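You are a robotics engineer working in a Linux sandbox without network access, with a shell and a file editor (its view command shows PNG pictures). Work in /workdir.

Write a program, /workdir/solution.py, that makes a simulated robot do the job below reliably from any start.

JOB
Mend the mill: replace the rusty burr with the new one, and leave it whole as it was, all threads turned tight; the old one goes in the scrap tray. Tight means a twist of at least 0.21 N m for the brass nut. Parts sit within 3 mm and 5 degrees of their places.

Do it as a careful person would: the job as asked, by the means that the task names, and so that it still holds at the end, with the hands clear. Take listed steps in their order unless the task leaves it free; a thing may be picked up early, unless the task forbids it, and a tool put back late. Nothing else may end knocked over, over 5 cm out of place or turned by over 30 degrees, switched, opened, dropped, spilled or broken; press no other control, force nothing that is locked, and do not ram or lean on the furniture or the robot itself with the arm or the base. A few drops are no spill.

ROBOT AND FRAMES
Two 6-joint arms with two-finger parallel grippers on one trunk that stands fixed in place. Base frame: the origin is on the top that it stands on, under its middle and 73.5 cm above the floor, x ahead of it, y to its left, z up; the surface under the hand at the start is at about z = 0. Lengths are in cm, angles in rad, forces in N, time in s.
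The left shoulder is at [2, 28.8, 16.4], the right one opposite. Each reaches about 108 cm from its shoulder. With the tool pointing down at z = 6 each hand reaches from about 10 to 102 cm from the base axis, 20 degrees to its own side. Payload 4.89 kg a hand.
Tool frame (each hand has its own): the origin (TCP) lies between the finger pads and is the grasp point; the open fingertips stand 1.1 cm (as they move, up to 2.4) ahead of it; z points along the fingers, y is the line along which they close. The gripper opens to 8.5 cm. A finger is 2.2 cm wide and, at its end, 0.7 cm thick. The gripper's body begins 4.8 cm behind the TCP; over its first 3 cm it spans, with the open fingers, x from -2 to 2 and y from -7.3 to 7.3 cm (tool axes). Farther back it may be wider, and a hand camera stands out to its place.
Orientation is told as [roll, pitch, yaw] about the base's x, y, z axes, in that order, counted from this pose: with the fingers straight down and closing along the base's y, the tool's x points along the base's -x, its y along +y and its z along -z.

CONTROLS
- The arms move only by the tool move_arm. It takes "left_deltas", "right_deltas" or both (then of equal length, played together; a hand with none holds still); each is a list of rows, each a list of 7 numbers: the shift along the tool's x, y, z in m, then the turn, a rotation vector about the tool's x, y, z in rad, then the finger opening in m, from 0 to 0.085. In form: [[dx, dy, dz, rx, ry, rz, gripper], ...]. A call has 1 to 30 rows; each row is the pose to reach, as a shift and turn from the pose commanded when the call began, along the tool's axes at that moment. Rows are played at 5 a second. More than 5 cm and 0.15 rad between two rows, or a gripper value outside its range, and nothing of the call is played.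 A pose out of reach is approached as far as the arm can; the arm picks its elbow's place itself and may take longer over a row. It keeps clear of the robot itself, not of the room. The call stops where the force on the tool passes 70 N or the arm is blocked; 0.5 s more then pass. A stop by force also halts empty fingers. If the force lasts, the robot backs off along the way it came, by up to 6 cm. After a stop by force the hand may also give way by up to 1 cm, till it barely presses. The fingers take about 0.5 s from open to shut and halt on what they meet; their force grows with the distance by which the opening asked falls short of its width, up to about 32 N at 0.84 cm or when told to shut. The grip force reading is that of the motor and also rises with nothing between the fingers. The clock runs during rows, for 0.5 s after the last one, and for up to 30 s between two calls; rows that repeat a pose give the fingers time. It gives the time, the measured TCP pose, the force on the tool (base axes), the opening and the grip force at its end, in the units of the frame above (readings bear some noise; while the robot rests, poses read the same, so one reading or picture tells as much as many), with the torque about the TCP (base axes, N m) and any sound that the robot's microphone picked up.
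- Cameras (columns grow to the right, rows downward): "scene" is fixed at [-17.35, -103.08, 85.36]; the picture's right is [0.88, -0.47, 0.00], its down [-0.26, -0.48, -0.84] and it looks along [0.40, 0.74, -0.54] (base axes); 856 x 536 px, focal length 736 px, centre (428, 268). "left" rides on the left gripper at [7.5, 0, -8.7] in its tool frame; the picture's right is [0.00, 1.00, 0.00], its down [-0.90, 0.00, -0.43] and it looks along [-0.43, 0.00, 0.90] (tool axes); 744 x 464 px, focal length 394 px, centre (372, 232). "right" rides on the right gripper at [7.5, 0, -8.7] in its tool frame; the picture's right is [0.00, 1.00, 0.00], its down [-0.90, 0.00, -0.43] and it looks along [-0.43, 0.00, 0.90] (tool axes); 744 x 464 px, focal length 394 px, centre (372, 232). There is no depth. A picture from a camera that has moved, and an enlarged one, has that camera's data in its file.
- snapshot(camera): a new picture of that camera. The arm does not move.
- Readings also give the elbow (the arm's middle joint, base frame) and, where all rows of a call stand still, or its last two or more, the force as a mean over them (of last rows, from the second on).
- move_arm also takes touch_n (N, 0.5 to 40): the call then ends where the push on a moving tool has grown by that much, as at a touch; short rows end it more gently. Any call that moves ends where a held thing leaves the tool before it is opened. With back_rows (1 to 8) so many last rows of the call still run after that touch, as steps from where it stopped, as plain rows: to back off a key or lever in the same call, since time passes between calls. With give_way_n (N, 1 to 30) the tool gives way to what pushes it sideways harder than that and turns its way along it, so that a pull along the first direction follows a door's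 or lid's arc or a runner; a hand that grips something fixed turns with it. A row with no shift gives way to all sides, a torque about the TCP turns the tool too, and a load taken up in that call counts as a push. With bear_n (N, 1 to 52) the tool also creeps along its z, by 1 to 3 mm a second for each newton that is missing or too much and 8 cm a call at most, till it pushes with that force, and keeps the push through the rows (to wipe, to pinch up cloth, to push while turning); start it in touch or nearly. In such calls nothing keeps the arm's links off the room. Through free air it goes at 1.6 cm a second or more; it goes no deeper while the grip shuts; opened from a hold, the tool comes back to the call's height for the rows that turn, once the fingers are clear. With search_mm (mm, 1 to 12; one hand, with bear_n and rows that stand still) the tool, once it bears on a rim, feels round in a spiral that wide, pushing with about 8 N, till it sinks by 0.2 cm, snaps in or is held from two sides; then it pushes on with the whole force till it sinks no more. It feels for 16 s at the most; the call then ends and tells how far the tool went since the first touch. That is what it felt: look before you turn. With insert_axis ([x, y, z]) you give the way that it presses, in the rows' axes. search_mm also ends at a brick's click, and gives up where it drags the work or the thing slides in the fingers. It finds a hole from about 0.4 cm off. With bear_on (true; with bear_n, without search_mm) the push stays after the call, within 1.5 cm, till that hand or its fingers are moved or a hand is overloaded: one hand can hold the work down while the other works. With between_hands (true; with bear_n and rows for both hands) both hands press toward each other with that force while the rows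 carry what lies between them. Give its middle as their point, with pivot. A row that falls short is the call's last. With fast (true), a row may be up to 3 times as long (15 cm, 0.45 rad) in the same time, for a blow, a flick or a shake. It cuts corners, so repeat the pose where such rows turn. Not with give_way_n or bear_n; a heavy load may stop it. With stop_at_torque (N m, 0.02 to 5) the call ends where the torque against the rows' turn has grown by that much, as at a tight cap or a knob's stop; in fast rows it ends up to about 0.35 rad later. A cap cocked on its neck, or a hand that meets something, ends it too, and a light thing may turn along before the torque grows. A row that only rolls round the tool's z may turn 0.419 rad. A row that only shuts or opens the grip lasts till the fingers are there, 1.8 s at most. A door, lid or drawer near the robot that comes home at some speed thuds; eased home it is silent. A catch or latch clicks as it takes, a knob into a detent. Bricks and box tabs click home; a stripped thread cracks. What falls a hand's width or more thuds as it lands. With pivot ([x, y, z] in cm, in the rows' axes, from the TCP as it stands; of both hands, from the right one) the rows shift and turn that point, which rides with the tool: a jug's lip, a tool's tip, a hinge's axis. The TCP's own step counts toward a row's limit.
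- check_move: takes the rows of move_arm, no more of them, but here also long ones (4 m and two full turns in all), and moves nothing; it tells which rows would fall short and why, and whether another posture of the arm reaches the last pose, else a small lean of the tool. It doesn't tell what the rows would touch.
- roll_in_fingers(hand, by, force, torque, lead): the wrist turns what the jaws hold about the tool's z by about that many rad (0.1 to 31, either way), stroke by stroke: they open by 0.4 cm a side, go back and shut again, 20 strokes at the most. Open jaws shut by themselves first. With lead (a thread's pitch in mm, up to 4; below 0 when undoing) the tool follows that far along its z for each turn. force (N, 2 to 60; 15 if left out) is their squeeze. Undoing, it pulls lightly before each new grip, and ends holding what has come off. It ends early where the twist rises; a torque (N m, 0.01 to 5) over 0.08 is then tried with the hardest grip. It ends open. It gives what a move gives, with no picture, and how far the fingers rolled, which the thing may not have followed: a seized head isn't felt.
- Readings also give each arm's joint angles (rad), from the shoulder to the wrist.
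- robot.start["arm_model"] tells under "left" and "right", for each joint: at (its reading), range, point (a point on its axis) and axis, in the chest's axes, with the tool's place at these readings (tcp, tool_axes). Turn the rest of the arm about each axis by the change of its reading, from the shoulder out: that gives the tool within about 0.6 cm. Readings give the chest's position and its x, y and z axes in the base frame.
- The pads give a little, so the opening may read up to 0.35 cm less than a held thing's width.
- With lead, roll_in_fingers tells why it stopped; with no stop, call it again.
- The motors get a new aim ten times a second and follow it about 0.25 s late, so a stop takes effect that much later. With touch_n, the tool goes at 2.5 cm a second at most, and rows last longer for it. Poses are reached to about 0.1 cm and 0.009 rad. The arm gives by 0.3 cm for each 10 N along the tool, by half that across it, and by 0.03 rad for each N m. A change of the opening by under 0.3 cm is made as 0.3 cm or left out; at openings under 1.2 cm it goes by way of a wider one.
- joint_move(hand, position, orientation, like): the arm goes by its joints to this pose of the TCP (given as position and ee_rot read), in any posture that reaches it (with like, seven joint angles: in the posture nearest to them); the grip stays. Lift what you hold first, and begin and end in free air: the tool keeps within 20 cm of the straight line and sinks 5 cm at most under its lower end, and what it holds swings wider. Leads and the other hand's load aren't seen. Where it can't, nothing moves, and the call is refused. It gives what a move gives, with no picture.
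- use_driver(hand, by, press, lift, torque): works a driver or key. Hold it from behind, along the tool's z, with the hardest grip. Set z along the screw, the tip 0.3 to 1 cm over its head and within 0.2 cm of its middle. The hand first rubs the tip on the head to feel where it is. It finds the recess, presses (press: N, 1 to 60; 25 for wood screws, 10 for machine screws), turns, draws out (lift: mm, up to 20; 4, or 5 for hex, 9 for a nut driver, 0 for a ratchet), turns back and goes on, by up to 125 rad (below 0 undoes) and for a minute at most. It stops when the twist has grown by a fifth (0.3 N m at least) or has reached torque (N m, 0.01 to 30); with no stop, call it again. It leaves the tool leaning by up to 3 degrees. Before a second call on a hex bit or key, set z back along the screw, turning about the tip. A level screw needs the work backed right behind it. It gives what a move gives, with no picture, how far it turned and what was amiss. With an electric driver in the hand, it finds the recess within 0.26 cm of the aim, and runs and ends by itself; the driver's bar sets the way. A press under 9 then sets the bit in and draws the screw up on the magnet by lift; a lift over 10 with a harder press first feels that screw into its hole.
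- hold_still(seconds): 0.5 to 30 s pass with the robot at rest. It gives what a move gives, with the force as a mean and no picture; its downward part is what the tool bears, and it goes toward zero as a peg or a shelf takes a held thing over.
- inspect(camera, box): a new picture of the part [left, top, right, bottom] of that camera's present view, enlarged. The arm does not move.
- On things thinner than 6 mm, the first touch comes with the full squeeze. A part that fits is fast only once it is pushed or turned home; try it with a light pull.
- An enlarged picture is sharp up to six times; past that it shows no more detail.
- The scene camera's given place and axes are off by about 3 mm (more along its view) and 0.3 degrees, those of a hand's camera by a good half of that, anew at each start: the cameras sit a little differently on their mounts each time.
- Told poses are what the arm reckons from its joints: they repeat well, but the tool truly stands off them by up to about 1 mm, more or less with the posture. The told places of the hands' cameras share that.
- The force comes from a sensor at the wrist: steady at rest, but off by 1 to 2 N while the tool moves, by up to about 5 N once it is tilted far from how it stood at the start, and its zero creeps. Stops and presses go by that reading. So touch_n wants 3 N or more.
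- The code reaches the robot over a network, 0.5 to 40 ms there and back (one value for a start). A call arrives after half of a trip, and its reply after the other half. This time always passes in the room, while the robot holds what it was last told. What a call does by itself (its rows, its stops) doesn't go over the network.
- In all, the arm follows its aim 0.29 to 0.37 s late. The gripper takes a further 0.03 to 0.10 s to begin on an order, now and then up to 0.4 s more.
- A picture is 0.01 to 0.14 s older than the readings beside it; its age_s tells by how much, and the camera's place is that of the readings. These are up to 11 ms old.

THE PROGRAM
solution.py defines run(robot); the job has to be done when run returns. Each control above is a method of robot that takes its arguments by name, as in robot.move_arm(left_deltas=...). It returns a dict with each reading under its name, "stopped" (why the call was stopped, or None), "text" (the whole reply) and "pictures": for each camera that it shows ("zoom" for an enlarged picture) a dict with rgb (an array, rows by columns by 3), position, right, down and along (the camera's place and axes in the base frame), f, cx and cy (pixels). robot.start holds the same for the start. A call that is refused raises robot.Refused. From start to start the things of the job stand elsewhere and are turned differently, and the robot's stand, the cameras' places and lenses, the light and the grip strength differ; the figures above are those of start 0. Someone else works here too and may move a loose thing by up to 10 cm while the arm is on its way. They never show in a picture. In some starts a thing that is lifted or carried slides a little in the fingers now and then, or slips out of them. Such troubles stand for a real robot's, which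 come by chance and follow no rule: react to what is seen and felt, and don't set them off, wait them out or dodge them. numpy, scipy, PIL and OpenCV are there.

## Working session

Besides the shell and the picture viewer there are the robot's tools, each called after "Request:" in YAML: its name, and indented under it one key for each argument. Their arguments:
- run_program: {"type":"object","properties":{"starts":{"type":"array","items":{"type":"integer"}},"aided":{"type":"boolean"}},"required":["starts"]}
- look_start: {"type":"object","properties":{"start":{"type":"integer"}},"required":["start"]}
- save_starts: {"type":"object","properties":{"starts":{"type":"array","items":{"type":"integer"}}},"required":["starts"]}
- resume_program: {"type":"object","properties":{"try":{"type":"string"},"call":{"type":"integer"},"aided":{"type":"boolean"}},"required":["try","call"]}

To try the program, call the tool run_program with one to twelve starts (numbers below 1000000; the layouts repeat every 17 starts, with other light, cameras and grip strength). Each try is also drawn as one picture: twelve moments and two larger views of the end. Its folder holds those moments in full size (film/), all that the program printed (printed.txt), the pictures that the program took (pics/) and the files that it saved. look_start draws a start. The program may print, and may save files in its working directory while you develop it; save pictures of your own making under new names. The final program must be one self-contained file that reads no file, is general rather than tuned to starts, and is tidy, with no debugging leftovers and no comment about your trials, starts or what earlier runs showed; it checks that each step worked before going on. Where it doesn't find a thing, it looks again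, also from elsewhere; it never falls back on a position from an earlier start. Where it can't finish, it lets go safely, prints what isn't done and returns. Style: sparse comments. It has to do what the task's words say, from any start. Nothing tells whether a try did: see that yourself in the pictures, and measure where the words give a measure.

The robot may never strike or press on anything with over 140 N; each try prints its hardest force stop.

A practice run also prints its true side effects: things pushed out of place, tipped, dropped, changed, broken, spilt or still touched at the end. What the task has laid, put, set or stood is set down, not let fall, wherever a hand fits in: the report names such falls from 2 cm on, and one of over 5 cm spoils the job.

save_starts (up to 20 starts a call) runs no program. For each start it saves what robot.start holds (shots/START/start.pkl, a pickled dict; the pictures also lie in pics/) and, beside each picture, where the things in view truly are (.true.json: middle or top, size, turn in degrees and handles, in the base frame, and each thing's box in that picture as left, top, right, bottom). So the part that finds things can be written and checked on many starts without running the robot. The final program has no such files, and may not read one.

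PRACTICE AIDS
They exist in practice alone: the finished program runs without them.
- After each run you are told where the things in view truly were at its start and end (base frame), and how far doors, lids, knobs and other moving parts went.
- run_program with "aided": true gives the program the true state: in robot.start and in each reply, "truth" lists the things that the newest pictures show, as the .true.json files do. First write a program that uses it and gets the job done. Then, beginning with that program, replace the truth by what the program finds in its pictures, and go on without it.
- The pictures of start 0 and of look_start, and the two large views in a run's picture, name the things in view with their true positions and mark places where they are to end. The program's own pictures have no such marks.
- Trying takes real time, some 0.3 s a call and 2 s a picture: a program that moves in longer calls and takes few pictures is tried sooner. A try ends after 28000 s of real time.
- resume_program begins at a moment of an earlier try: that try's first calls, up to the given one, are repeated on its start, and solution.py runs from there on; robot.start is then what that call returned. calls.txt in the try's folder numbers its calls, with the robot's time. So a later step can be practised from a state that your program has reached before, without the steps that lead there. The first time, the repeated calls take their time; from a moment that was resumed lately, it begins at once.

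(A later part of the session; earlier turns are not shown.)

Request:
run_program:
  starts: [140,141,142,143,144,145,146,147,148,149,150,151]

```text
start 140: the program ran to its end; ended at 804 s after 488 calls; force stops 0; side effects: none; picture: runs/044_start140/film.png
truly, at the start (base frame, cm): mill base middle [25.6, 11.5, 10.3], turned -79.0 degrees; new burr middle [25.1, -5.5, 4.9], turned 25.0 degrees; mill hopper middle [25.6, 11.5, 12.2], turned -79.0 degrees; mill crank middle [26.5, 6.8, 18.9], turned -79.0 degrees; spacer middle [25.6, 11.5, 18.8], turned -79.0 degrees; brass nut middle [25.6, 11.5, 20.1], turned -79.0 degrees; rusty burr middle [25.6, 11.5, 13.4], turned -79.0 degrees; leaflet middle [55.7, -1.5, 13.3], turned -72.0 degrees
truly, at the end (base frame, cm): mill base middle [25.6, 11.5, 10.3], turned -79.0 degrees; new burr middle [25.6, 11.5, 13.4], turned 10.0 degrees; mill hopper middle [25.6, 11.5, 12.2], turned -79.0 degrees; mill crank middle [26.4, 6.8, 18.9], turned -81.0 degrees; spacer middle [25.7, 11.5, 18.8], turned -77.0 degrees; brass nut middle [25.6, 11.5, 20.1], turned -165.0 degrees; rusty burr middle [25.6, -23.6, 5.3], turned -117.0 degrees; leaflet middle [55.7, -1.5, 13.3], turned -72.0 degrees

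start 141: the program ran to its end; ended at 699 s after 433 calls; force stops 0; side effects: none; picture: runs/044_start141/film.png
truly, at the start (base frame, cm): mill base middle [24.8, 7.6, 10.3], turned -143.0 degrees; new burr middle [46.9, 7.1, 4.9], turned 46.0 degrees; mill hopper middle [24.8, 7.6, 12.2], turned -143.0 degrees; mill crank middle [21.0, 4.7, 18.9], turned -143.0 degrees; spacer middle [24.8, 7.6, 18.8], turned -143.0 degrees; brass nut middle [24.8, 7.6, 20.1], turned -143.0 degrees; rusty burr middle [24.8, 7.6, 13.4], turned -143.0 degrees; mill scrap top [36.1, -24.2, 0.4], turned -77.0 degrees; leaflet middle [64.1, 4.8, 13.3], turned -94.0 degrees; scrap tray middle [36.1, -24.2, 1.4], turned -77.0 degrees
truly, at the end (base frame, cm): mill base middle [24.7, 7.6, 10.3], turned -143.0 degrees; new burr middle [24.7, 7.6, 13.4], turned 36.0 degrees; mill hopper middle [24.7, 7.6, 12.2], turned -143.0 degrees; mill crank middle [20.8, 4.8, 18.9], turned -144.0 degrees; spacer middle [24.8, 7.6, 18.8], turned -98.0 degrees; brass nut middle [24.8, 7.6, 20.1], turned 109.0 degrees; rusty burr middle [36.1, -24.2, 5.3], turned -122.0 degrees; mill scrap top [36.1, -24.2, 0.4], turned -77.0 degrees

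start 142: the program ran to its end; ended at 637 s after 388 calls; force stops 0; side effects: none; picture: runs/044_start142/film.png
truly, at the start (base frame, cm): mill base middle [43.6, 1.7, 10.3], turned -125.0 degrees; new burr middle [24.3, -11.9, 4.9], turned -120.0 degrees; mill hopper middle [43.6, 1.7, 12.2], turned -125.0 degrees; mill crank middle [40.8, -2.2, 18.9], turned -125.0 degrees; spacer middle [43.6, 1.7, 18.8], turned -125.0 degrees; brass nut middle [43.6, 1.7, 20.1], turned -125.0 degrees; rusty burr middle [43.6, 1.7, 13.4], turned -125.0 degrees; mill scrap top [45.9, -26.6, 0.4], turned -79.0 degrees; leaflet middle [69.7, 2.4, 13.3], turned -85.0 degrees; scrap tray middle [45.9, -26.6, 1.4], turned -79.0 degrees
truly, at the end (base frame, cm): mill base middle [43.6, 1.7, 10.3], turned -125.0 degrees; new burr middle [43.6, 1.8, 13.4], turned -124.0 degrees; mill hopper middle [43.6, 1.8, 12.2], turned -125.0 degrees; mill crank middle [40.9, -2.2, 18.9], turned -125.0 degrees; spacer middle [43.7, 1.7, 18.8], turned -79.0 degrees; brass nut middle [43.6, 1.7, 20.1], turned 149.0 degrees; rusty burr middle [45.9, -26.5, 5.3], turned -124.0 degrees; mill scrap top [45.9, -26.6, 0.4], turned -79.0 degrees; scrap tray middle [45.9, -26.6, 1.4], turned -79.0 degrees; leaflet middle [69.7, 2.4, 13.3], turned -85.0 degrees

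start 143: the program ran to its end; ended at 768 s after 453 calls; force stops 0; side effects: none; picture: runs/044_start143/film.png
truly, at the start (base frame, cm): mill base middle [26.5, 14.9, 10.3], turned -90.0 degrees; new burr middle [28.3, -8.3, 4.9], turned -170.0 degrees; mill hopper middle [26.5, 14.9, 12.2], turned -90.0 degrees; mill crank middle [26.5, 10.1, 18.9], turned -91.0 degrees; spacer middle [26.5, 14.9, 18.8], turned -90.0 degrees; brass nut middle [26.5, 14.9, 20.1], turned -90.0 degrees; rusty burr middle [26.5, 14.9, 13.4], turned -90.0 degrees; mill scrap top [42.2, -23.0, 0.4], turned -62.0 degrees; leaflet middle [54.6, 16.8, 13.3], turned -84.0 degrees; scrap tray middle [42.2, -23.0, 1.4], turned -62.0 degrees
truly, at the end (base frame, cm): mill base middle [26.5, 14.8, 10.3], turned -90.0 degrees; new burr middle [26.5, 14.8, 13.4], turned -178.0 degrees; mill hopper middle [26.5, 14.8, 12.2], turned -90.0 degrees; mill crank middle [26.6, 10.0, 18.9], turned -89.0 degrees; spacer middle [26.6, 14.9, 18.8], turned -47.0 degrees; brass nut middle [26.5, 14.8, 20.1], turned 162.0 degrees; rusty burr middle [42.3, -22.9, 5.3], turned -111.0 degrees; leaflet middle [54.6, 16.8, 13.3], turned -84.0 degrees

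start 144: the program ran to its end; ended at 784 s after 476 calls; force stops 0; side effects: none; picture: runs/044_start144/film.png
truly, at the start (base frame, cm): mill base middle [32.1, 11.9, 10.3], turned -102.0 degrees; new burr middle [20.9, -10.6, 4.9], turned -37.0 degrees; mill hopper middle [32.1, 11.9, 12.2], turned -102.0 degrees; mill crank middle [31.1, 7.2, 18.9], turned -103.0 degrees; spacer middle [32.1, 11.9, 18.8], turned -102.0 degrees; brass nut middle [32.1, 11.9, 20.1], turned -102.0 degrees; rusty burr middle [32.1, 11.9, 13.4], turned -102.0 degrees; mill scrap top [35.3, -12.2, 0.4], turned 70.0 degrees; leaflet middle [61.6, -3.1, 13.3], turned -87.0 degrees; scrap tray middle [35.3, -12.2, 1.4], turned 70.0 degrees
truly, at the end (base frame, cm): mill base middle [32.1, 11.9, 10.3], turned -102.0 degrees; new burr middle [32.1, 11.9, 13.4], turned -13.0 degrees; mill hopper middle [32.1, 11.9, 12.2], turned -103.0 degrees; mill crank middle [31.0, 7.2, 18.9], turned -104.0 degrees; spacer middle [32.2, 11.9, 18.8], turned 114.0 degrees; brass nut middle [32.1, 11.9, 20.1], turned 170.0 degrees; rusty burr middle [35.3, -12.2, 5.3], turned -69.0 degrees; mill scrap top [35.3, -12.2, 0.4], turned 70.0 degrees; scrap tray middle [35.3, -12.2, 1.4], turned 70.0 degrees; leaflet middle [61.6, -3.1, 13.3], turned -87.0 degrees

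start 145: the program ran to its end; ended at 629 s after 365 calls; force stops 0; side effects: none; picture: runs/044_start145/film.png
truly, at the start (base frame, cm): mill base middle [27.2, 0.5, 10.3], turned -93.0 degrees; new burr middle [34.7, -22.8, 4.9], turned -56.0 degrees; mill hopper middle [27.3, 0.5, 12.2], turned -93.0 degrees; mill crank middle [27.0, -4.3, 18.9], turned -93.0 degrees; spacer middle [27.3, 0.5, 18.8], turned -93.0 degrees; brass nut middle [27.3, 0.5, 20.1], turned -93.0 degrees; rusty burr middle [27.3, 0.5, 13.4], turned -93.0 degrees; mill scrap top [50.7, -1.3, 0.4], turned -151.0 degrees; leaflet middle [71.8, 0.5, 13.3], turned -91.0 degrees; scrap tray middle [50.7, -1.3, 1.4], turned -151.0 degrees
truly, at the end (base frame, cm): mill base middle [27.2, 0.5, 10.3], turned -93.0 degrees; new burr middle [27.3, 0.5, 13.4], turned -3.0 degrees; mill hopper middle [27.3, 0.5, 12.2], turned -93.0 degrees; mill crank middle [27.0, -4.3, 18.9], turned -94.0 degrees; spacer middle [27.3, 0.5, 18.8], turned -93.0 degrees; brass nut middle [27.3, 0.5, 20.1], turned 159.0 degrees; rusty burr middle [50.8, -1.4, 5.3], turned -106.0 degrees; mill scrap top [50.7, -1.3, 0.4], turned -151.0 degrees

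start 146: the program ran to its end; ended at 761 s after 486 calls; force stops 0; side effects: none; picture: runs/044_start146/film.png
truly, at the start (base frame, cm): mill base middle [20.5, 11.2, 10.3], turned -149.0 degrees; new burr middle [44.8, 2.0, 4.9], turned 57.0 degrees; mill hopper middle [20.5, 11.2, 12.2], turned -149.0 degrees; mill crank middle [16.4, 8.7, 18.9], turned -149.0 degrees; spacer middle [20.5, 11.2, 18.8], turned -149.0 degrees; brass nut middle [20.5, 11.2, 20.1], turned -149.0 degrees; rusty burr middle [20.5, 11.2, 13.4], turned -149.0 degrees; mill scrap top [37.8, -20.1, 0.4], turned -156.0 degrees; leaflet middle [62.7, 19.9, 13.3], turned -90.0 degrees; scrap tray middle [37.8, -20.1, 1.4], turned -156.0 degrees
truly, at the end (base frame, cm): mill base middle [20.5, 11.2, 10.3], turned -149.0 degrees; new burr middle [20.5, 11.2, 13.4], turned 31.0 degrees; mill hopper middle [20.5, 11.2, 12.2], turned -149.0 degrees; mill crank middle [16.4, 8.7, 18.9], turned -150.0 degrees; spacer middle [20.6, 11.2, 18.8], turned -144.0 degrees; brass nut middle [20.5, 11.2, 20.1], turned -148.0 degrees; rusty burr middle [37.8, -20.1, 5.3], turned 159.0 degrees

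start 147: the program ran to its end; ended at 660 s after 405 calls; force stops 0; side effects: none; picture: runs/044_start147/film.png
truly, at the start (base frame, cm): mill base middle [41.9, 12.0, 10.3], turned -133.0 degrees; new burr middle [37.9, -25.9, 4.9], turned 30.0 degrees; mill hopper middle [41.9, 12.0, 12.2], turned -133.0 degrees; mill crank middle [38.6, 8.5, 18.9], turned -133.0 degrees; spacer middle [41.9, 12.0, 18.8], turned -133.0 degrees; brass nut middle [41.9, 12.0, 20.1], turned -133.0 degrees; rusty burr middle [41.9, 12.0, 13.4], turned -133.0 degrees; mill scrap top [44.3, -9.3, 0.4], turned -61.0 degrees; scrap tray middle [44.3, -9.3, 1.4], turned -61.0 degrees; leaflet middle [66.9, 10.8, 13.3], turned -86.0 degrees
truly, at the end (base frame, cm): mill base middle [41.9, 12.1, 10.3], turned -133.0 degrees; new burr middle [41.9, 12.1, 13.4], turned 47.0 degrees; mill hopper middle [41.9, 12.1, 12.2], turned -133.0 degrees; mill crank middle [38.6, 8.6, 18.9], turned -134.0 degrees; spacer middle [42.0, 12.0, 18.8], turned 180.0 degrees; brass nut middle [41.9, 12.0, 20.1], turned -131.0 degrees; rusty burr middle [44.3, -9.2, 5.3], turned -106.0 degrees; mill scrap top [44.3, -9.3, 0.4], turned -61.0 degrees; scrap tray middle [44.3, -9.3, 1.4], turned -61.0 degrees; leaflet middle [66.9, 10.8, 13.3], turned -86.0 degrees

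start 148: the program ran to its end; ended at 691 s after 446 calls; force stops 0; side effects: none; picture: runs/044_start148/film.png
truly, at the start (base frame, cm): mill base middle [38.3, -1.7, 10.3], turned -85.0 degrees; new burr middle [39.0, 21.0, 4.9], turned -50.0 degrees; mill hopper middle [38.4, -1.7, 12.2], turned -85.0 degrees; mill crank middle [38.8, -6.4, 18.9], turned -85.0 degrees; spacer middle [38.4, -1.7, 18.8], turned -85.0 degrees; brass nut middle [38.4, -1.7, 20.1], turned -85.0 degrees; rusty burr middle [38.4, -1.7, 13.4], turned -85.0 degrees; mill scrap top [49.8, -23.3, 0.4], turned -52.0 degrees; leaflet middle [63.8, 12.7, 13.3], turned -94.0 degrees; scrap tray middle [49.8, -23.3, 1.4], turned -52.0 degrees
truly, at the end (base frame, cm): mill base middle [38.3, -1.7, 10.3], turned -85.0 degrees; new burr middle [38.3, -1.7, 13.4], turned -86.0 degrees; mill hopper middle [38.3, -1.7, 12.2], turned -85.0 degrees; mill crank middle [38.7, -6.4, 18.9], turned -86.0 degrees; spacer middle [38.4, -1.6, 18.8], turned -83.0 degrees; brass nut middle [38.4, -1.7, 20.1], turned 52.0 degrees; rusty burr middle [49.5, -23.5, 5.3], turned -97.0 degrees; mill scrap top [49.8, -23.3, 0.4], turned -52.0 degrees; scrap tray middle [49.8, -23.3, 1.4], turned -52.0 degrees

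start 149: the program ran to its end; ended at 668 s after 413 calls; force stops 0; side effects: none; picture: runs/044_start149/film.png
truly, at the start (base frame, cm): mill base middle [36.7, 14.4, 10.3], turned -25.0 degrees; new burr middle [20.6, -4.8, 4.9], turned -133.0 degrees; mill hopper middle [36.7, 14.4, 12.2], turned -25.0 degrees; mill crank middle [41.0, 12.4, 18.9], turned -25.0 degrees; spacer middle [36.7, 14.4, 18.8], turned -25.0 degrees; brass nut middle [36.7, 14.5, 20.1], turned -25.0 degrees; rusty burr middle [36.7, 14.4, 13.4], turned -25.0 degrees; mill scrap top [34.8, -7.2, 0.4], turned 180.0 degrees; leaflet middle [66.1, 3.4, 13.3], turned -84.0 degrees; scrap tray middle [34.8, -7.2, 1.4], turned 180.0 degrees
truly, at the end (base frame, cm): mill base middle [36.7, 14.4, 10.3], turned -25.0 degrees; new burr middle [36.7, 14.4, 13.4], turned -115.0 degrees; mill hopper middle [36.7, 14.4, 12.2], turned -25.0 degrees; mill crank middle [41.0, 12.4, 18.9], turned -25.0 degrees; spacer middle [36.7, 14.5, 18.8], turned -28.0 degrees; brass nut middle [36.7, 14.4, 20.1], turned -66.0 degrees; rusty burr middle [34.8, -7.2, 5.3], turned -45.0 degrees; mill scrap top [34.8, -7.2, 0.4], turned 180.0 degrees; scrap tray middle [34.8, -7.2, 1.4], turned 180.0 degrees; leaflet middle [66.1, 3.4, 13.3], turned -84.0 degrees

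start 150: the program ran to its end; ended at 709 s after 447 calls; force stops 0; side effects: none; picture: runs/044_start150/film.png
truly, at the start (base frame, cm): mill base middle [41.0, 21.6, 10.3], turned -151.0 degrees; new burr middle [40.3, -5.7, 4.9], turned 13.0 degrees; mill hopper middle [41.1, 21.6, 12.2], turned -151.0 degrees; mill crank middle [36.9, 19.2, 18.9], turned -151.0 degrees; spacer middle [41.1, 21.6, 18.8], turned -151.0 degrees; brass nut middle [41.1, 21.6, 20.1], turned -151.0 degrees; rusty burr middle [41.1, 21.6, 13.4], turned -151.0 degrees; leaflet middle [69.4, 5.1, 13.3], turned -93.0 degrees; scrap tray middle [43.6, -19.2, 1.4], turned -71.0 degrees
truly, at the end (base frame, cm): mill base middle [41.0, 21.6, 10.3], turned -151.0 degrees; new burr middle [41.0, 21.5, 13.4], turned 29.0 degrees; mill hopper middle [41.0, 21.5, 12.2], turned -151.0 degrees; mill crank middle [36.8, 19.3, 18.9], turned -152.0 degrees; spacer middle [41.1, 21.6, 18.8], turned 167.0 degrees; brass nut middle [41.1, 21.5, 20.1], turned 143.0 degrees; rusty burr middle [43.6, -19.1, 5.3], turned -116.0 degrees; mill scrap top [43.6, -19.2, 0.4], turned -71.0 degrees

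start 151: the program ran to its end; ended at 753 s after 494 calls; force stops 0; side effects: none; picture: runs/044_start151/film.png
truly, at the start (base frame, cm): mill base middle [35.9, 12.6, 10.3], turned -138.0 degrees; new burr middle [15.7, -5.3, 4.9], turned -15.0 degrees; mill hopper middle [36.0, 12.6, 12.2], turned -138.0 degrees; mill crank middle [32.4, 9.4, 18.9], turned -139.0 degrees; spacer middle [35.9, 12.6, 18.8], turned -138.0 degrees; brass nut middle [36.0, 12.6, 20.1], turned -138.0 degrees; rusty burr middle [36.0, 12.6, 13.4], turned -138.0 degrees; mill scrap top [30.9, -19.6, 0.4], turned -114.0 degrees; scrap tray middle [30.9, -19.6, 1.4], turned -114.0 degrees; leaflet middle [62.9, 6.0, 13.3], turned -83.0 degrees
truly, at the end (base frame, cm): mill base middle [35.9, 12.6, 10.3], turned -139.0 degrees; new burr middle [35.9, 12.6, 13.4], turned -50.0 degrees; mill hopper middle [35.9, 12.6, 12.2], turned -138.0 degrees; mill crank middle [32.3, 9.5, 18.9], turned -140.0 degrees; spacer middle [36.0, 12.6, 18.8], turned -139.0 degrees; brass nut middle [36.0, 12.6, 20.1], turned 110.0 degrees; rusty burr middle [31.0, -19.6, 5.3], turned -159.0 degrees; mill scrap top [30.9, -19.6, 0.4], turned -114.0 degrees; leaflet middle [62.9, 6.0, 13.3], turned -83.0 degrees; scrap tray middle [30.9, -19.6, 1.4], turned -114.0 degrees
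```

```bash
cd /workdir && wc -c runs/044_*/printed.txt; ls runs/044_start140/film | tail -5; ls runs/044_start140/pics | tail -6; tail -12 runs/044_start140/calls.txt
```

```text
0 runs/044_start140/printed.txt
0 runs/044_start141/printed.txt
0 runs/044_start142/printed.txt
0 runs/044_start143/printed.txt
0 runs/044_start144/printed.txt
0 runs/044_start145/printed.txt
0 runs/044_start146/printed.txt
0 runs/044_start147/printed.txt
0 runs/044_start148/printed.txt
0 runs/044_start149/printed.txt
0 runs/044_start150/printed.txt
0 runs/044_start151/printed.txt
0 total
07_327s.png
08_451s.png
09_557s.png
10_731s.png
11_804s.png
534_right.json
534_right.png
535_zoom.json
535_zoom.png
536_zoom.json
536_zoom.png
477 793.6 s check_move
478 797.7 s move_arm
479 797.7 s snapshot
480 797.7 s inspect
481 797.9 s inspect
482 798.0 s check_move
483 801.3 s move_arm
484 801.3 s snapshot
485 801.4 s inspect
486 801.5 s inspect
487 802.8 s move_arm
488 804.3 s move_arm
```

View /workdir/runs/044_start140/film.png

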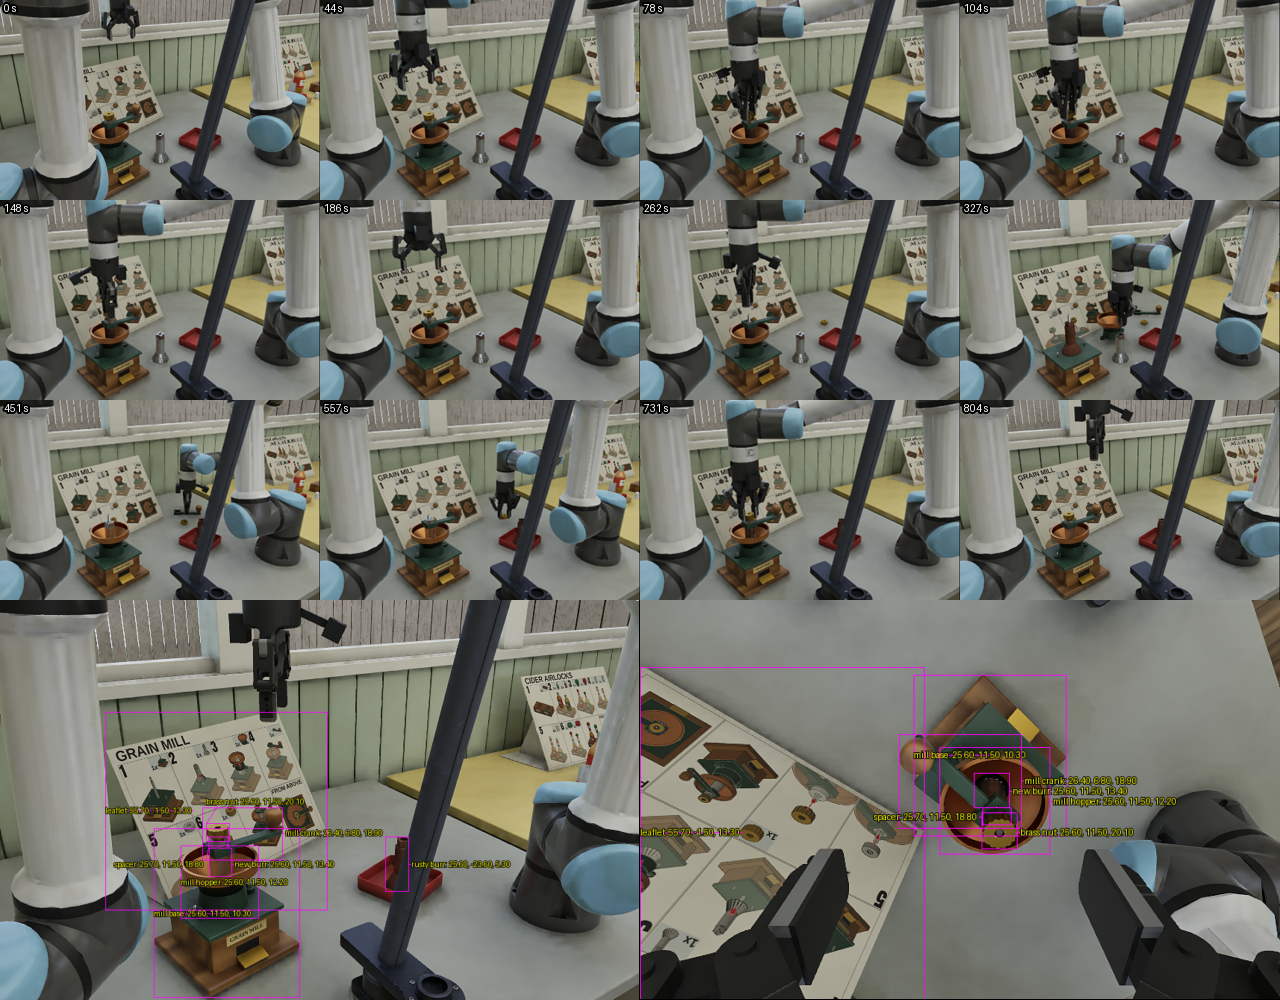

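```bash
cd /workdir && cat > dev/recov.py <<'E'
import sys,glob
for f in sorted(glob.glob('runs/%s_*/calls.txt'%sys.argv[1])):
    L=[l.split() for l in open(f)]; L=[(int(w[0]),float(w[1]),w[3]) for w in L if w and w[0].isdigit()]
    rec=[(n,t) for (n,t,c),(_,t0,_) in zip(L[1:],L) if c=='hold_still' and t-t0>0.9]
    print(f[5:-10],len(L),'recoveries',rec)
E
python3 dev/recov.py 044; head -5 runs/044_start140/calls.txt; ls runs/044_start140/pics | wc -l;  ls runs/044_start140/pics | head -70 | grep png | tr '\n' ' '; cat runs/044_start140/pics/534_right.json
```

```text
044_start140 488 recoveries [(83, 160.2), (110, 198.7), (274, 456.0), (413, 731.6), (414, 732.6), (415, 733.6), (416, 734.6), (418, 736.5), (419, 737.5), (420, 738.5), (421, 739.5), (423, 741.4), (424, 742.4), (425, 743.4), (426, 744.4), (428, 746.3), (429, 747.3), (430, 748.3), (431, 749.3), (433, 751.2), (434, 752.2), (435, 753.2), (436, 754.2), (438, 756.1), (439, 757.1), (440, 758.1), (441, 759.1), (443, 761.0), (444, 762.0), (445, 763.0), (446, 764.0), (448, 765.9), (449, 766.9), (450, 767.9), (451, 768.9), (453, 770.8), (454, 771.8), (455, 772.8), (456, 773.8), (458, 775.7), (459, 776.7), (460, 777.7), (461, 778.7), (464, 782.1), (465, 783.1), (466, 784.1), (467, 785.1), (469, 787.0), (470, 788.0), (471, 789.0), (472, 790.0)]
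044_start141 433 recoveries [(333, 598.9), (334, 599.9), (335, 600.9), (336, 602.0), (338, 603.8), (339, 604.9), (340, 605.9), (341, 606.9), (343, 608.8), (344, 609.8), (345, 610.8), (346, 611.8), (348, 613.7), (349, 614.8), (350, 615.8), (351, 616.8), (353, 618.7), (354, 619.7), (355, 620.7), (356, 621.7), (358, 623.6), (359, 624.6), (360, 625.7), (361, 626.7), (363, 628.6), (364, 629.6), (365, 630.6), (366, 631.6), (368, 633.5), (369, 634.5), (370, 635.5), (371, 636.6), (373, 638.5), (374, 639.5), (375, 640.5), (376, 641.5), (378, 643.5), (379, 644.6), (380, 645.6), (381, 646.6), (384, 650.4), (385, 651.4), (386, 652.4), (387, 653.5), (389, 655.3), (390, 656.4), (391, 657.4), (392, 658.4), (394, 660.3), (395, 661.3), (396, 662.3), (397, 663.3), (399, 666.1), (400, 667.2), (401, 668.2), (402, 669.2), (404, 671.1), (405, 672.1), (406, 673.1), (407, 674.1), (409, 676.0), (410, 677.0), (411, 678.1), (412, 679.1), (414, 681.0), (415, 682.0), (416, 683.0), (417, 684.0)]
044_start142 388 recoveries [(329, 579.0), (330, 580.0), (331, 581.0), (332, 582.0), (334, 583.9), (335, 584.9), (336, 585.9), (337, 587.0), (339, 588.8), (340, 589.8), (341, 590.8), (342, 591.8), (344, 593.7), (345, 594.7), (346, 595.7), (347, 596.7), (349, 598.6), (350, 599.6), (351, 600.6), (352, 601.6), (354, 604.4), (355, 605.4), (356, 606.4), (357, 607.4), (359, 609.3), (360, 610.3), (361, 611.3), (362, 612.3), (364, 614.2), (365, 615.2), (366, 616.2), (367, 617.2), (369, 619.1), (370, 620.1), (371, 621.1), (372, 622.1)]
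044_start143 453 recoveries [(136, 241.5), (250, 428.2), (394, 709.7), (395, 710.8), (396, 711.8), (397, 712.8), (399, 714.7), (400, 715.8), (401, 716.8), (402, 717.8), (404, 719.7), (405, 720.8), (406, 721.8), (407, 722.8), (409, 724.8), (410, 725.8), (411, 726.8), (412, 727.8), (414, 729.8), (415, 730.8), (416, 731.8), (417, 732.8), (419, 734.8), (420, 735.8), (421, 736.8), (422, 737.8), (424, 739.8), (425, 740.8), (426, 741.8), (427, 742.8), (429, 744.8), (430, 745.8), (431, 746.8), (432, 747.8), (434, 749.8), (435, 750.8), (436, 751.8), (437, 752.8)]
044_start144 476 recoveries [(228, 396.9), (366, 673.4), (367, 674.4), (368, 675.5), (369, 676.5), (371, 678.4), (372, 679.5), (373, 680.5), (374, 681.5), (376, 683.5), (377, 684.5), (378, 685.5), (379, 686.6), (381, 688.5), (382, 689.5), (383, 690.6), (384, 691.6), (386, 693.5), (387, 694.6), (388, 695.6), (389, 696.6), (391, 698.6), (392, 699.6), (393, 700.6), (394, 701.7), (396, 703.6), (397, 704.6), (398, 705.7), (399, 706.7), (401, 708.7), (402, 709.7), (403, 710.7), (404, 711.8), (406, 713.7), (407, 714.7), (408, 715.8), (409, 716.8), (411, 718.8), (412, 719.8), (413, 720.8), (414, 721.9), (417, 725.2), (418, 726.2), (419, 727.3), (420, 728.3), (422, 730.3), (423, 731.3), (424, 732.3), (425, 733.4), (427, 735.3), (428, 736.3), (429, 737.4), (430, 738.4), (432, 740.3), (433, 741.4), (434, 742.4), (435, 743.4), (437, 746.3), (438, 747.3), (439, 748.4), (440, 749.4), (442, 751.4), (443, 752.4), (444, 753.4), (445, 754.4), (447, 756.4), (448, 757.4), (449, 758.4), (450, 759.5), (452, 761.4), (453, 762.5), (454, 763.5), (455, 764.5), (457, 766.6), (458, 767.7), (459, 768.7), (460, 769.7)]
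044_start145 365 recoveries [(326, 591.5), (327, 592.5), (328, 593.5), (329, 594.5), (331, 596.4), (332, 597.4), (333, 598.4), (334, 599.4), (336, 601.3), (337, 602.3), (338, 603.3), (339, 604.3), (341, 606.2), (342, 607.2), (343, 608.2), (344, 609.2), (346, 611.0), (347, 612.0), (348, 613.1), (349, 614.1)]
044_start146 486 recoveries [(165, 277.5), (350, 618.0), (351, 619.0), (352, 620.1), (353, 621.1), (355, 623.0), (356, 624.0), (357, 625.0), (358, 626.0), (360, 627.9), (361, 629.0), (362, 630.0), (363, 631.0), (365, 632.9), (366, 633.9), (367, 634.9), (368, 635.9), (370, 637.8), (371, 638.9), (372, 639.9), (373, 640.9), (375, 642.8), (376, 643.8), (377, 644.8), (378, 645.9), (380, 647.7), (381, 648.8), (382, 649.8), (383, 650.8), (385, 652.7), (386, 653.7), (387, 654.7), (388, 655.8), (390, 657.6), (391, 658.7), (392, 659.7), (393, 660.7), (395, 663.5), (396, 664.5), (397, 665.5), (398, 666.6), (401, 669.6), (402, 670.6), (403, 671.6), (404, 672.6), (406, 675.4), (407, 676.5), (408, 677.5), (409, 678.5), (411, 680.4), (412, 681.4), (413, 682.4), (414, 683.5), (416, 685.4), (417, 686.4), (418, 687.4), (419, 688.4), (421, 690.3), (422, 691.4), (423, 692.4), (424, 693.4), (426, 695.3), (427, 696.3), (428, 697.3), (429, 698.3), (431, 700.2), (432, 701.3), (433, 702.3), (434, 703.3), (436, 705.3), (437, 706.3), (438, 707.3), (439, 708.4), (441, 710.2), (442, 711.3), (443, 712.3), (444, 713.3), (446, 715.2), (447, 716.2), (448, 717.2), (449, 718.3), (452, 728.1), (453, 729.2), (454, 730.2), (455, 731.2), (457, 733.1), (458, 734.1), (459, 735.1), (460, 736.1), (462, 738.0), (463, 739.1), (464, 740.1), (465, 741.1), (467, 743.0), (468, 744.0), (469, 745.0), (470, 746.1)]
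044_start147 405 recoveries [(315, 565.7), (316, 566.7), (317, 567.7), (318, 568.7), (320, 570.6), (321, 571.6), (322, 572.6), (323, 573.6), (325, 575.5), (326, 576.5), (327, 577.5), (328, 578.5), (330, 580.4), (331, 581.4), (332, 582.4), (333, 583.4), (335, 585.3), (336, 586.3), (337, 587.3), (338, 588.3), (340, 590.2), (341, 591.2), (342, 592.2), (343, 593.2), (345, 595.1), (346, 596.1), (347, 597.1), (348, 598.1), (350, 600.9), (351, 601.9), (352, 602.9), (353, 603.9), (355, 605.8), (356, 606.8), (357, 607.8), (358, 608.8), (360, 610.6), (361, 611.7), (362, 612.7), (363, 613.7), (366, 623.4), (367, 624.4), (368, 625.4), (369, 626.4), (371, 628.3), (372, 629.3), (373, 630.3), (374, 631.3), (376, 633.2), (377, 634.2), (378, 635.2), (379, 636.2), (381, 638.1), (382, 639.1), (383, 640.1), (384, 641.1), (386, 643.0), (387, 644.0), (388, 645.0), (389, 646.0)]
044_start148 446 recoveries [(331, 580.5), (332, 581.5), (333, 582.5), (334, 583.5), (336, 585.3), (337, 586.3), (338, 587.3), (339, 588.3), (341, 590.1), (342, 591.1), (343, 592.1), (344, 593.2), (346, 595.0), (347, 596.0), (348, 597.0), (349, 598.0), (351, 599.8), (352, 600.8), (353, 601.8), (354, 602.8), (356, 604.6), (357, 605.6), (358, 606.6), (359, 607.6), (361, 609.4), (362, 610.4), (363, 611.4), (364, 612.4), (366, 614.2), (367, 615.2), (368, 616.2), (369, 617.2), (371, 619.0), (372, 620.1), (373, 621.1), (374, 622.1), (376, 623.9), (377, 624.9), (378, 625.9), (379, 626.9), (382, 629.5), (383, 630.5), (384, 631.5), (385, 632.5), (387, 634.4), (388, 635.4), (389, 636.4), (390, 637.4), (392, 639.2), (393, 640.2), (394, 641.2), (395, 642.2), (397, 644.0), (398, 645.0), (399, 646.0), (400, 647.0), (402, 648.8), (403, 649.8), (404, 650.8), (405, 651.8), (407, 654.5), (408, 655.5), (409, 656.5), (410, 657.5), (412, 659.3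), (413, 660.3), (414, 661.3), (415, 662.3), (417, 664.1), (418, 665.1), (419, 666.1), (420, 667.1), (422, 669.0), (423, 670.0), (424, 671.0), (425, 672.0), (427, 673.8), (428, 674.8), (429, 675.8), (430, 676.8)]
044_start149 413 recoveries [(318, 577.1), (319, 578.1), (320, 579.1), (321, 580.1), (323, 581.9), (324, 582.9), (325, 583.9), (326, 584.9), (328, 586.8), (329, 587.8), (330, 588.8), (331, 589.8), (333, 591.6), (334, 592.6), (335, 593.6), (336, 594.6), (338, 596.5), (339, 597.5), (340, 598.5), (341, 599.5), (343, 601.4), (344, 602.4), (345, 603.4), (346, 604.4), (348, 606.2), (349, 607.2), (350, 608.2), (351, 609.2), (353, 611.1), (354, 612.1), (355, 613.1), (356, 614.1), (358, 615.9), (359, 616.9), (360, 617.9), (361, 618.9), (363, 620.8), (364, 621.8), (365, 622.8), (366, 623.8), (369, 627.4), (370, 628.4), (371, 629.4), (372, 630.4), (374, 633.1), (375, 634.1), (376, 635.1), (377, 636.1), (379, 638.0), (380, 639.0), (381, 640.0), (382, 641.0), (384, 642.8), (385, 643.8), (386, 644.8), (387, 645.8), (389, 647.7), (390, 648.7), (391, 649.7), (392, 650.7), (394, 652.6), (395, 653.6), (396, 654.6), (397, 655.6)]
044_start150 447 recoveries [(332, 593.3), (333, 594.4), (334, 595.4), (335, 596.5), (337, 598.4), (338, 599.4), (339, 600.4), (340, 601.5), (342, 603.4), (343, 604.4), (344, 605.5), (345, 606.5), (347, 608.4), (348, 609.5), (349, 610.5), (350, 611.5), (352, 613.4), (353, 614.5), (354, 615.5), (355, 616.5), (357, 618.5), (358, 619.5), (359, 620.5), (360, 621.6), (362, 624.4), (363, 625.4), (364, 626.4), (365, 627.5), (367, 629.4), (368, 630.4), (369, 631.5), (370, 632.5), (372, 634.4), (373, 635.5), (374, 636.5), (375, 637.5), (377, 639.4), (378, 640.5), (379, 641.5), (380, 642.6), (383, 645.4), (384, 646.5), (385, 647.5), (386, 648.6), (388, 651.4), (389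, 652.4), (390, 653.4), (391, 654.5), (393, 656.4), (394, 657.4), (395, 658.5), (396, 659.5), (398, 661.4), (399, 662.4), (400, 663.5), (401, 664.5), (403, 666.4), (404, 667.5), (405, 668.5), (406, 669.5), (408, 671.5), (409, 672.5), (410, 673.5), (411, 674.6), (413, 676.5), (414, 677.5), (415, 678.5), (416, 679.6), (418, 681.5), (419, 682.5), (420, 683.6), (421, 684.6), (423, 686.5), (424, 687.6), (425, 688.6), (426, 689.6), (428, 691.6), (429, 692.6), (430, 693.6), (431, 694.7)]
044_start151 494 recoveries [(353, 608.3), (354, 609.3), (355, 610.3), (356, 611.3), (358, 613.1), (359, 614.1), (360, 615.1), (361, 616.1), (363, 618.0), (364, 619.0), (365, 620.0), (366, 621.0), (368, 622.8), (369, 623.8), (370, 624.8), (371, 625.8), (373, 627.6), (374, 628.6), (375, 629.6), (376, 630.7), (378, 632.5), (379, 633.5), (380, 634.5), (381, 635.5), (383, 637.3), (384, 638.3), (385, 639.4), (386, 640.4), (388, 642.2), (389, 643.2), (390, 644.2), (391, 645.2), (393, 647.0), (394, 648.0), (395, 649.0), (396, 650.0), (398, 652.7), (399, 653.7), (400, 654.7), (401, 655.8), (404, 658.5), (405, 659.5), (406, 660.5), (407, 661.5), (409, 664.1), (410, 665.2), (411, 666.2), (412, 667.2), (414, 669.0), (415, 670.0), (416, 671.0), (417, 672.0), (419, 673.9), (420, 674.9), (421, 675.9), (422, 676.9), (424, 678.7), (425, 679.7), (426, 680.7), (427, 681.7), (429, 683.5), (430, 684.5), (431, 685.6), (432, 686.6), (434, 688.4), (435, 689.4), (436, 690.4), (437, 691.4), (439, 693.2), (440, 694.2), (441, 695.3), (442, 696.3), (444, 698.1), (445, 699.1), (446, 700.1), (447, 701.1), (449, 702.9), (450, 704.0), (451, 705.0), (452, 706.0), (455, 714.0), (456, 715.0), (457, 716.0), (458, 717.0), (460, 719.7), (461, 720.7), (462, 721.7), (463, 722.7), (465, 724.6), (466, 725.6), (467, 726.7), (468, 727.7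), (470, 729.5), (471, 730.5), (472, 731.5), (473, 732.5), (475, 734.3), (476, 735.3), (477, 736.4), (478, 737.4)]
1 2.5 s move_arm
2 5.6 s move_arm
3 5.6 s snapshot
4 7.5 s move_arm
5 7.5 s snapshot
188
000_left.png 000_right.png 000_scene.png 004_right.png 006_right.png 008_right.png 012_right.png 016_right.png 019_right.png 023_right.png 027_zoom.png 028_zoom.png 111_right.png 114_right.png 118_right.png 121_zoom.png 124_zoom.png 128_zoom.png 131_zoom.png 132_zoom.png 143_zoom.png 144_zoom.png 157_zoom.png 161_zoom.png 167_zoom.png 170_zoom.png 171_zoom.png 177_zoom.png 180_zoom.png 185_zoom.png 188_zoom.png 189_zoom.png 196_right.png 201_right.png 206_zoom.png {"position": [18.94, -3.2, 44.62], "right": [-0.7974, 0.6034, 0.0012], "down": [0.5442, 0.7183, 0.4334], "along": [0.2607, 0.3463, -0.9012], "f": 394.3, "cx": 372.0, "cy": 232.0, "age_s": 0.052}
```

```bash
cd /workdir && cat > dev/recov.py <<'E'
import sys,glob,cv2,numpy as np
rows=[]
for f in sorted(glob.glob('runs/%s_*/calls.txt'%sys.argv[1])):
    L=[l.split() for l in open(f)]; L=[(int(w[0]),float(w[1]),w[3]) for w in L if w and w[0].isdigit()]
    rec=[(n,t) for (n,t,c),(_,t0,_) in zip(L[1:],L) if c=='hold_still' and t-t0>1.35]
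    shots=[n for n,t,c in L if c in('snapshot','inspect')]
    pics=[p for p in sorted(glob.glob(f[:-9]+'pics/*.png')) if '/000_' not in p]
    print(f[5:-10],len(L),len(shots),len(pics),'recoveries',rec)
    for n,t in rec:
        k=sum(s<n for s in shots); row=[]
        for i in (k-2,k-1,k+1,k+4,k+6):
            im=cv2.resize(cv2.imread(pics[min(i,len(pics)-1)]),(360,225),interpolation=cv2.INTER_AREA)
            cv2.putText(im,'%s rec%d call %d'%(f[9:-10],n,shots[min(i,len(pics)-1)]),(3,14),0,.45,(0,255,255),1,cv2.LINE_AA); row.append(im)
        rows.append(np.hstack(row))
if rows: cv2.imwrite('/tmp/s.jpg',np.vstack(rows))
E
python3 dev/recov.py 044
```

```text
044_start140 488 91 91 recoveries [(83, 160.2), (110, 198.7), (274, 456.0)]
044_start141 433 73 73 recoveries []
044_start142 388 73 73 recoveries []
044_start143 453 88 88 recoveries [(136, 241.5), (250, 428.2)]
044_start144 476 81 81 recoveries [(228, 396.9)]
044_start145 365 73 73 recoveries []
044_start146 486 80 80 recoveries [(165, 277.5)]
044_start147 405 73 73 recoveries []
044_start148 446 73 73 recoveries []
044_start149 413 73 73 recoveries []
044_start150 447 73 73 recoveries []
044_start151 494 73 73 recoveries []
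```

View /tmp/s.jpg

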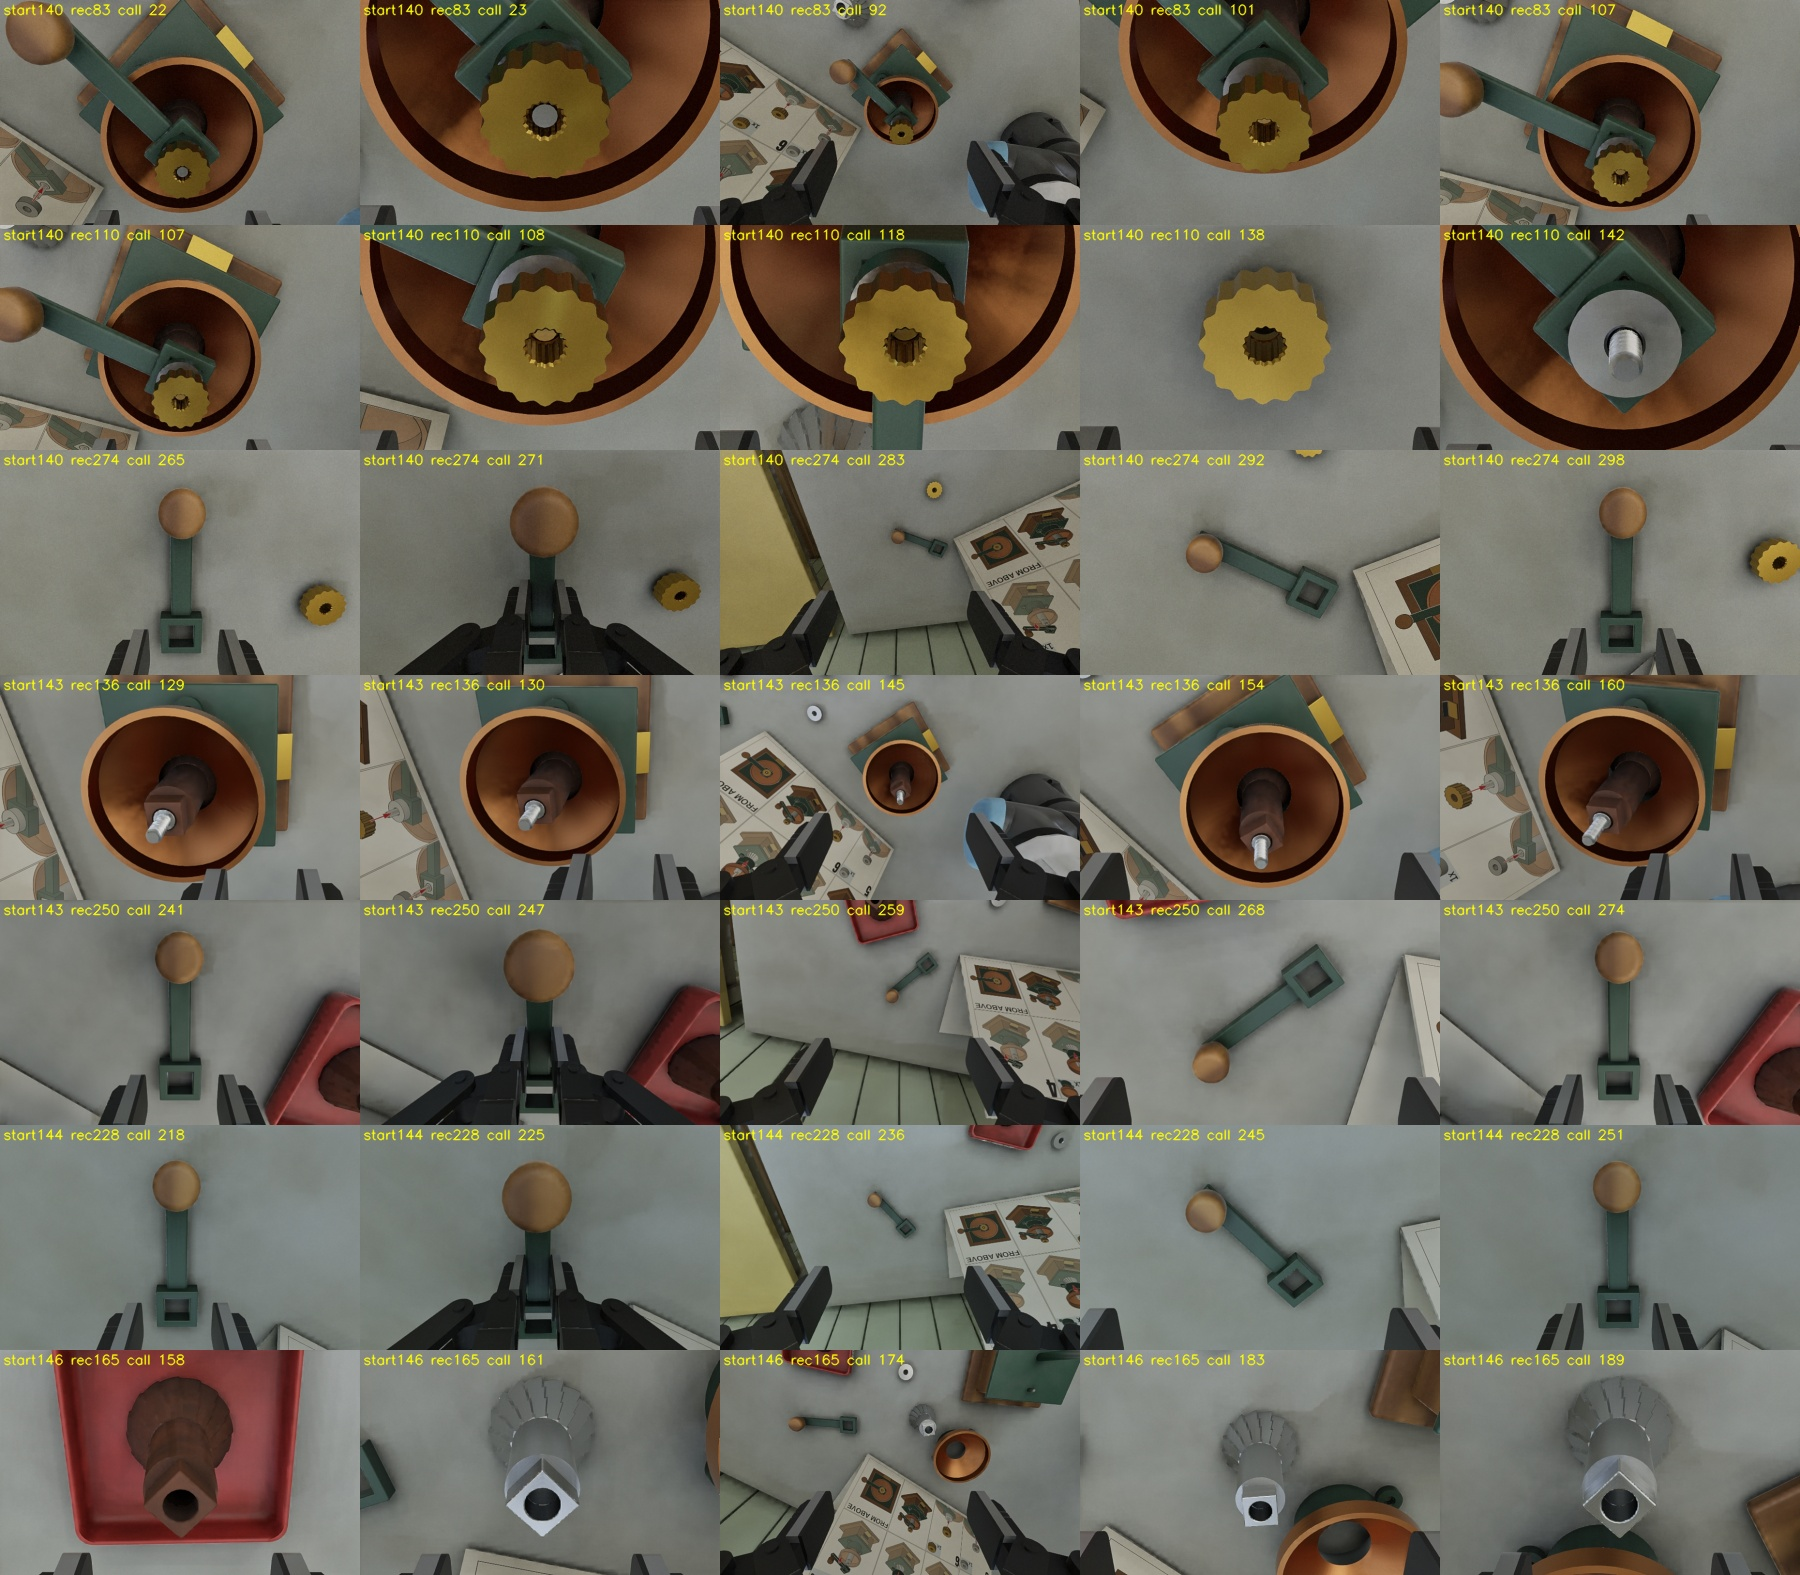

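```bash
cd /workdir && for r in 03[4-9] 04[012]; do for f in runs/${r}_*/log.txt; do awk -v f=$f '/== (take|mount|lay_aside|scrap)/{cur=$0} /INJECTED/{inj=$1} /left the/ && /!!/ {if (!(inj && $1-inj<3)) print substr(f,6,13), "|", cur, "|", $0}' $f; done; done | cut -c1-170; for s in 140:266:278 143:242:254 144:219:231 146:159:168; do IFS=: read a b c <<< $s; echo == $a; sed -n ${b},${c}p runs/044_start$a/calls.txt | tr '\n' ';'; echo; done
```

```text
034_start69/l |  136  == lay_aside hopper t=238  |  138  !! travel Mishap stopped in row 14 (right hand): the held thing left the tool; the commanded pose is now the meas
034_start73/l |  224  == lay_aside hopper t=370 try 2 |  226  !! travel Mishap stopped in row 3 (right hand): the held thing left the tool; the commanded pose is now the 
035_start85/l |  501  == take brass nut t=803 try 2 |  509  !! lift Mishap stopped in row 3 (right hand): the held thing left the tool; the commanded pose is now the meas
036_start84/l |   19  == take brass nut t=37  |   82  !! lift Mishap the held thing left the tool
036_start84/l |  298  == take new burr t=475 try 3 |  309  !! travel Mishap the held thing left the tool
036_start92/l |  103  == lay_aside spacer t=184  |  105  !! travel Mishap the held thing left the tool
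039_start95/l |   84  == lay_aside brass nut t=169  |   86  !! travel Mishap the held thing left the tool
039_start95/l |  117  == lay_aside spacer t=219  |  119  !! travel Mishap the held thing left the tool
039_start95/l |  289  == take spacer t=496  |  296  !! lift Mishap the held thing left the tool
040_start110/ |  245  == take brass nut t=410  |  252  !! lift Mishap the held thing left the tool
040_start114/ |  252  == take brass nut t=420  |  262  !! travel Mishap the held thing left the tool
040_start114/ |  424  == lay_aside brass nut t=745 try 4 |  431  !! travel Mishap the held thing left the tool
041_start116/ |  145  == take rusty burr t=241  |  154  !! lift Mishap the held thing left the tool
041_start116/ |  176  == take rusty burr t=286 try 2 |  186  !! lift Mishap the held thing left the tool
041_start116/ |  318  == take brass nut t=497  |  325  !! lift Mishap the held thing left the tool
041_start121/ |  209  == take crank t=342  |  219  !! travel Mishap the held thing left the tool
041_start121/ |  266  == take spacer t=426  |  276  !! travel Mishap the held thing left the tool
041_start127/ |  253  == take crank t=426  |  261  !! lift Mishap the held thing left the tool
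042_start130/ |  137  == take rusty burr t=227  |  146  !! lift Mishap the held thing left the tool
== 140
266 444.5 s move_arm;267 445.6 s move_arm;268 449.6 s move_arm;269 451.1 s move_arm;270 452.9 s move_arm;271 452.9 s snapshot;272 453.0 s check_move;273 454.5 s move_arm;274 456.0 s hold_still;275 457.4 s move_arm;276 460.5 s move_arm;277 461.7 s move_arm;278 461.8 s check_move;
== 143
242 416.6 s move_arm;243 417.7 s move_arm;244 421.8 s move_arm;245 423.3 s move_arm;246 425.2 s move_arm;247 425.2 s snapshot;248 425.3 s check_move;249 426.7 s move_arm;250 428.2 s hold_still;251 429.7 s move_arm;252 432.8 s move_arm;253 434.3 s move_arm;254 434.3 s check_move;
== 144
219 383.3 s move_arm;220 384.4 s move_arm;221 385.6 s move_arm;222 389.7 s move_arm;223 391.2 s move_arm;224 393.1 s move_arm;225 393.1 s snapshot;226 393.3 s check_move;227 395.4 s move_arm;228 396.9 s hold_still;229 398.5 s move_arm;230 399.6 s move_arm;231 399.6 s check_move;
== 146
159 265.7 s check_move;160 268.8 s move_arm;161 268.9 s inspect;162 270.2 s move_arm;163 274.3 s move_arm;164 276.0 s move_arm;165 277.5 s hold_still;166 279.0 s move_arm;167 282.0 s move_arm;168 283.9 s move_arm;
```

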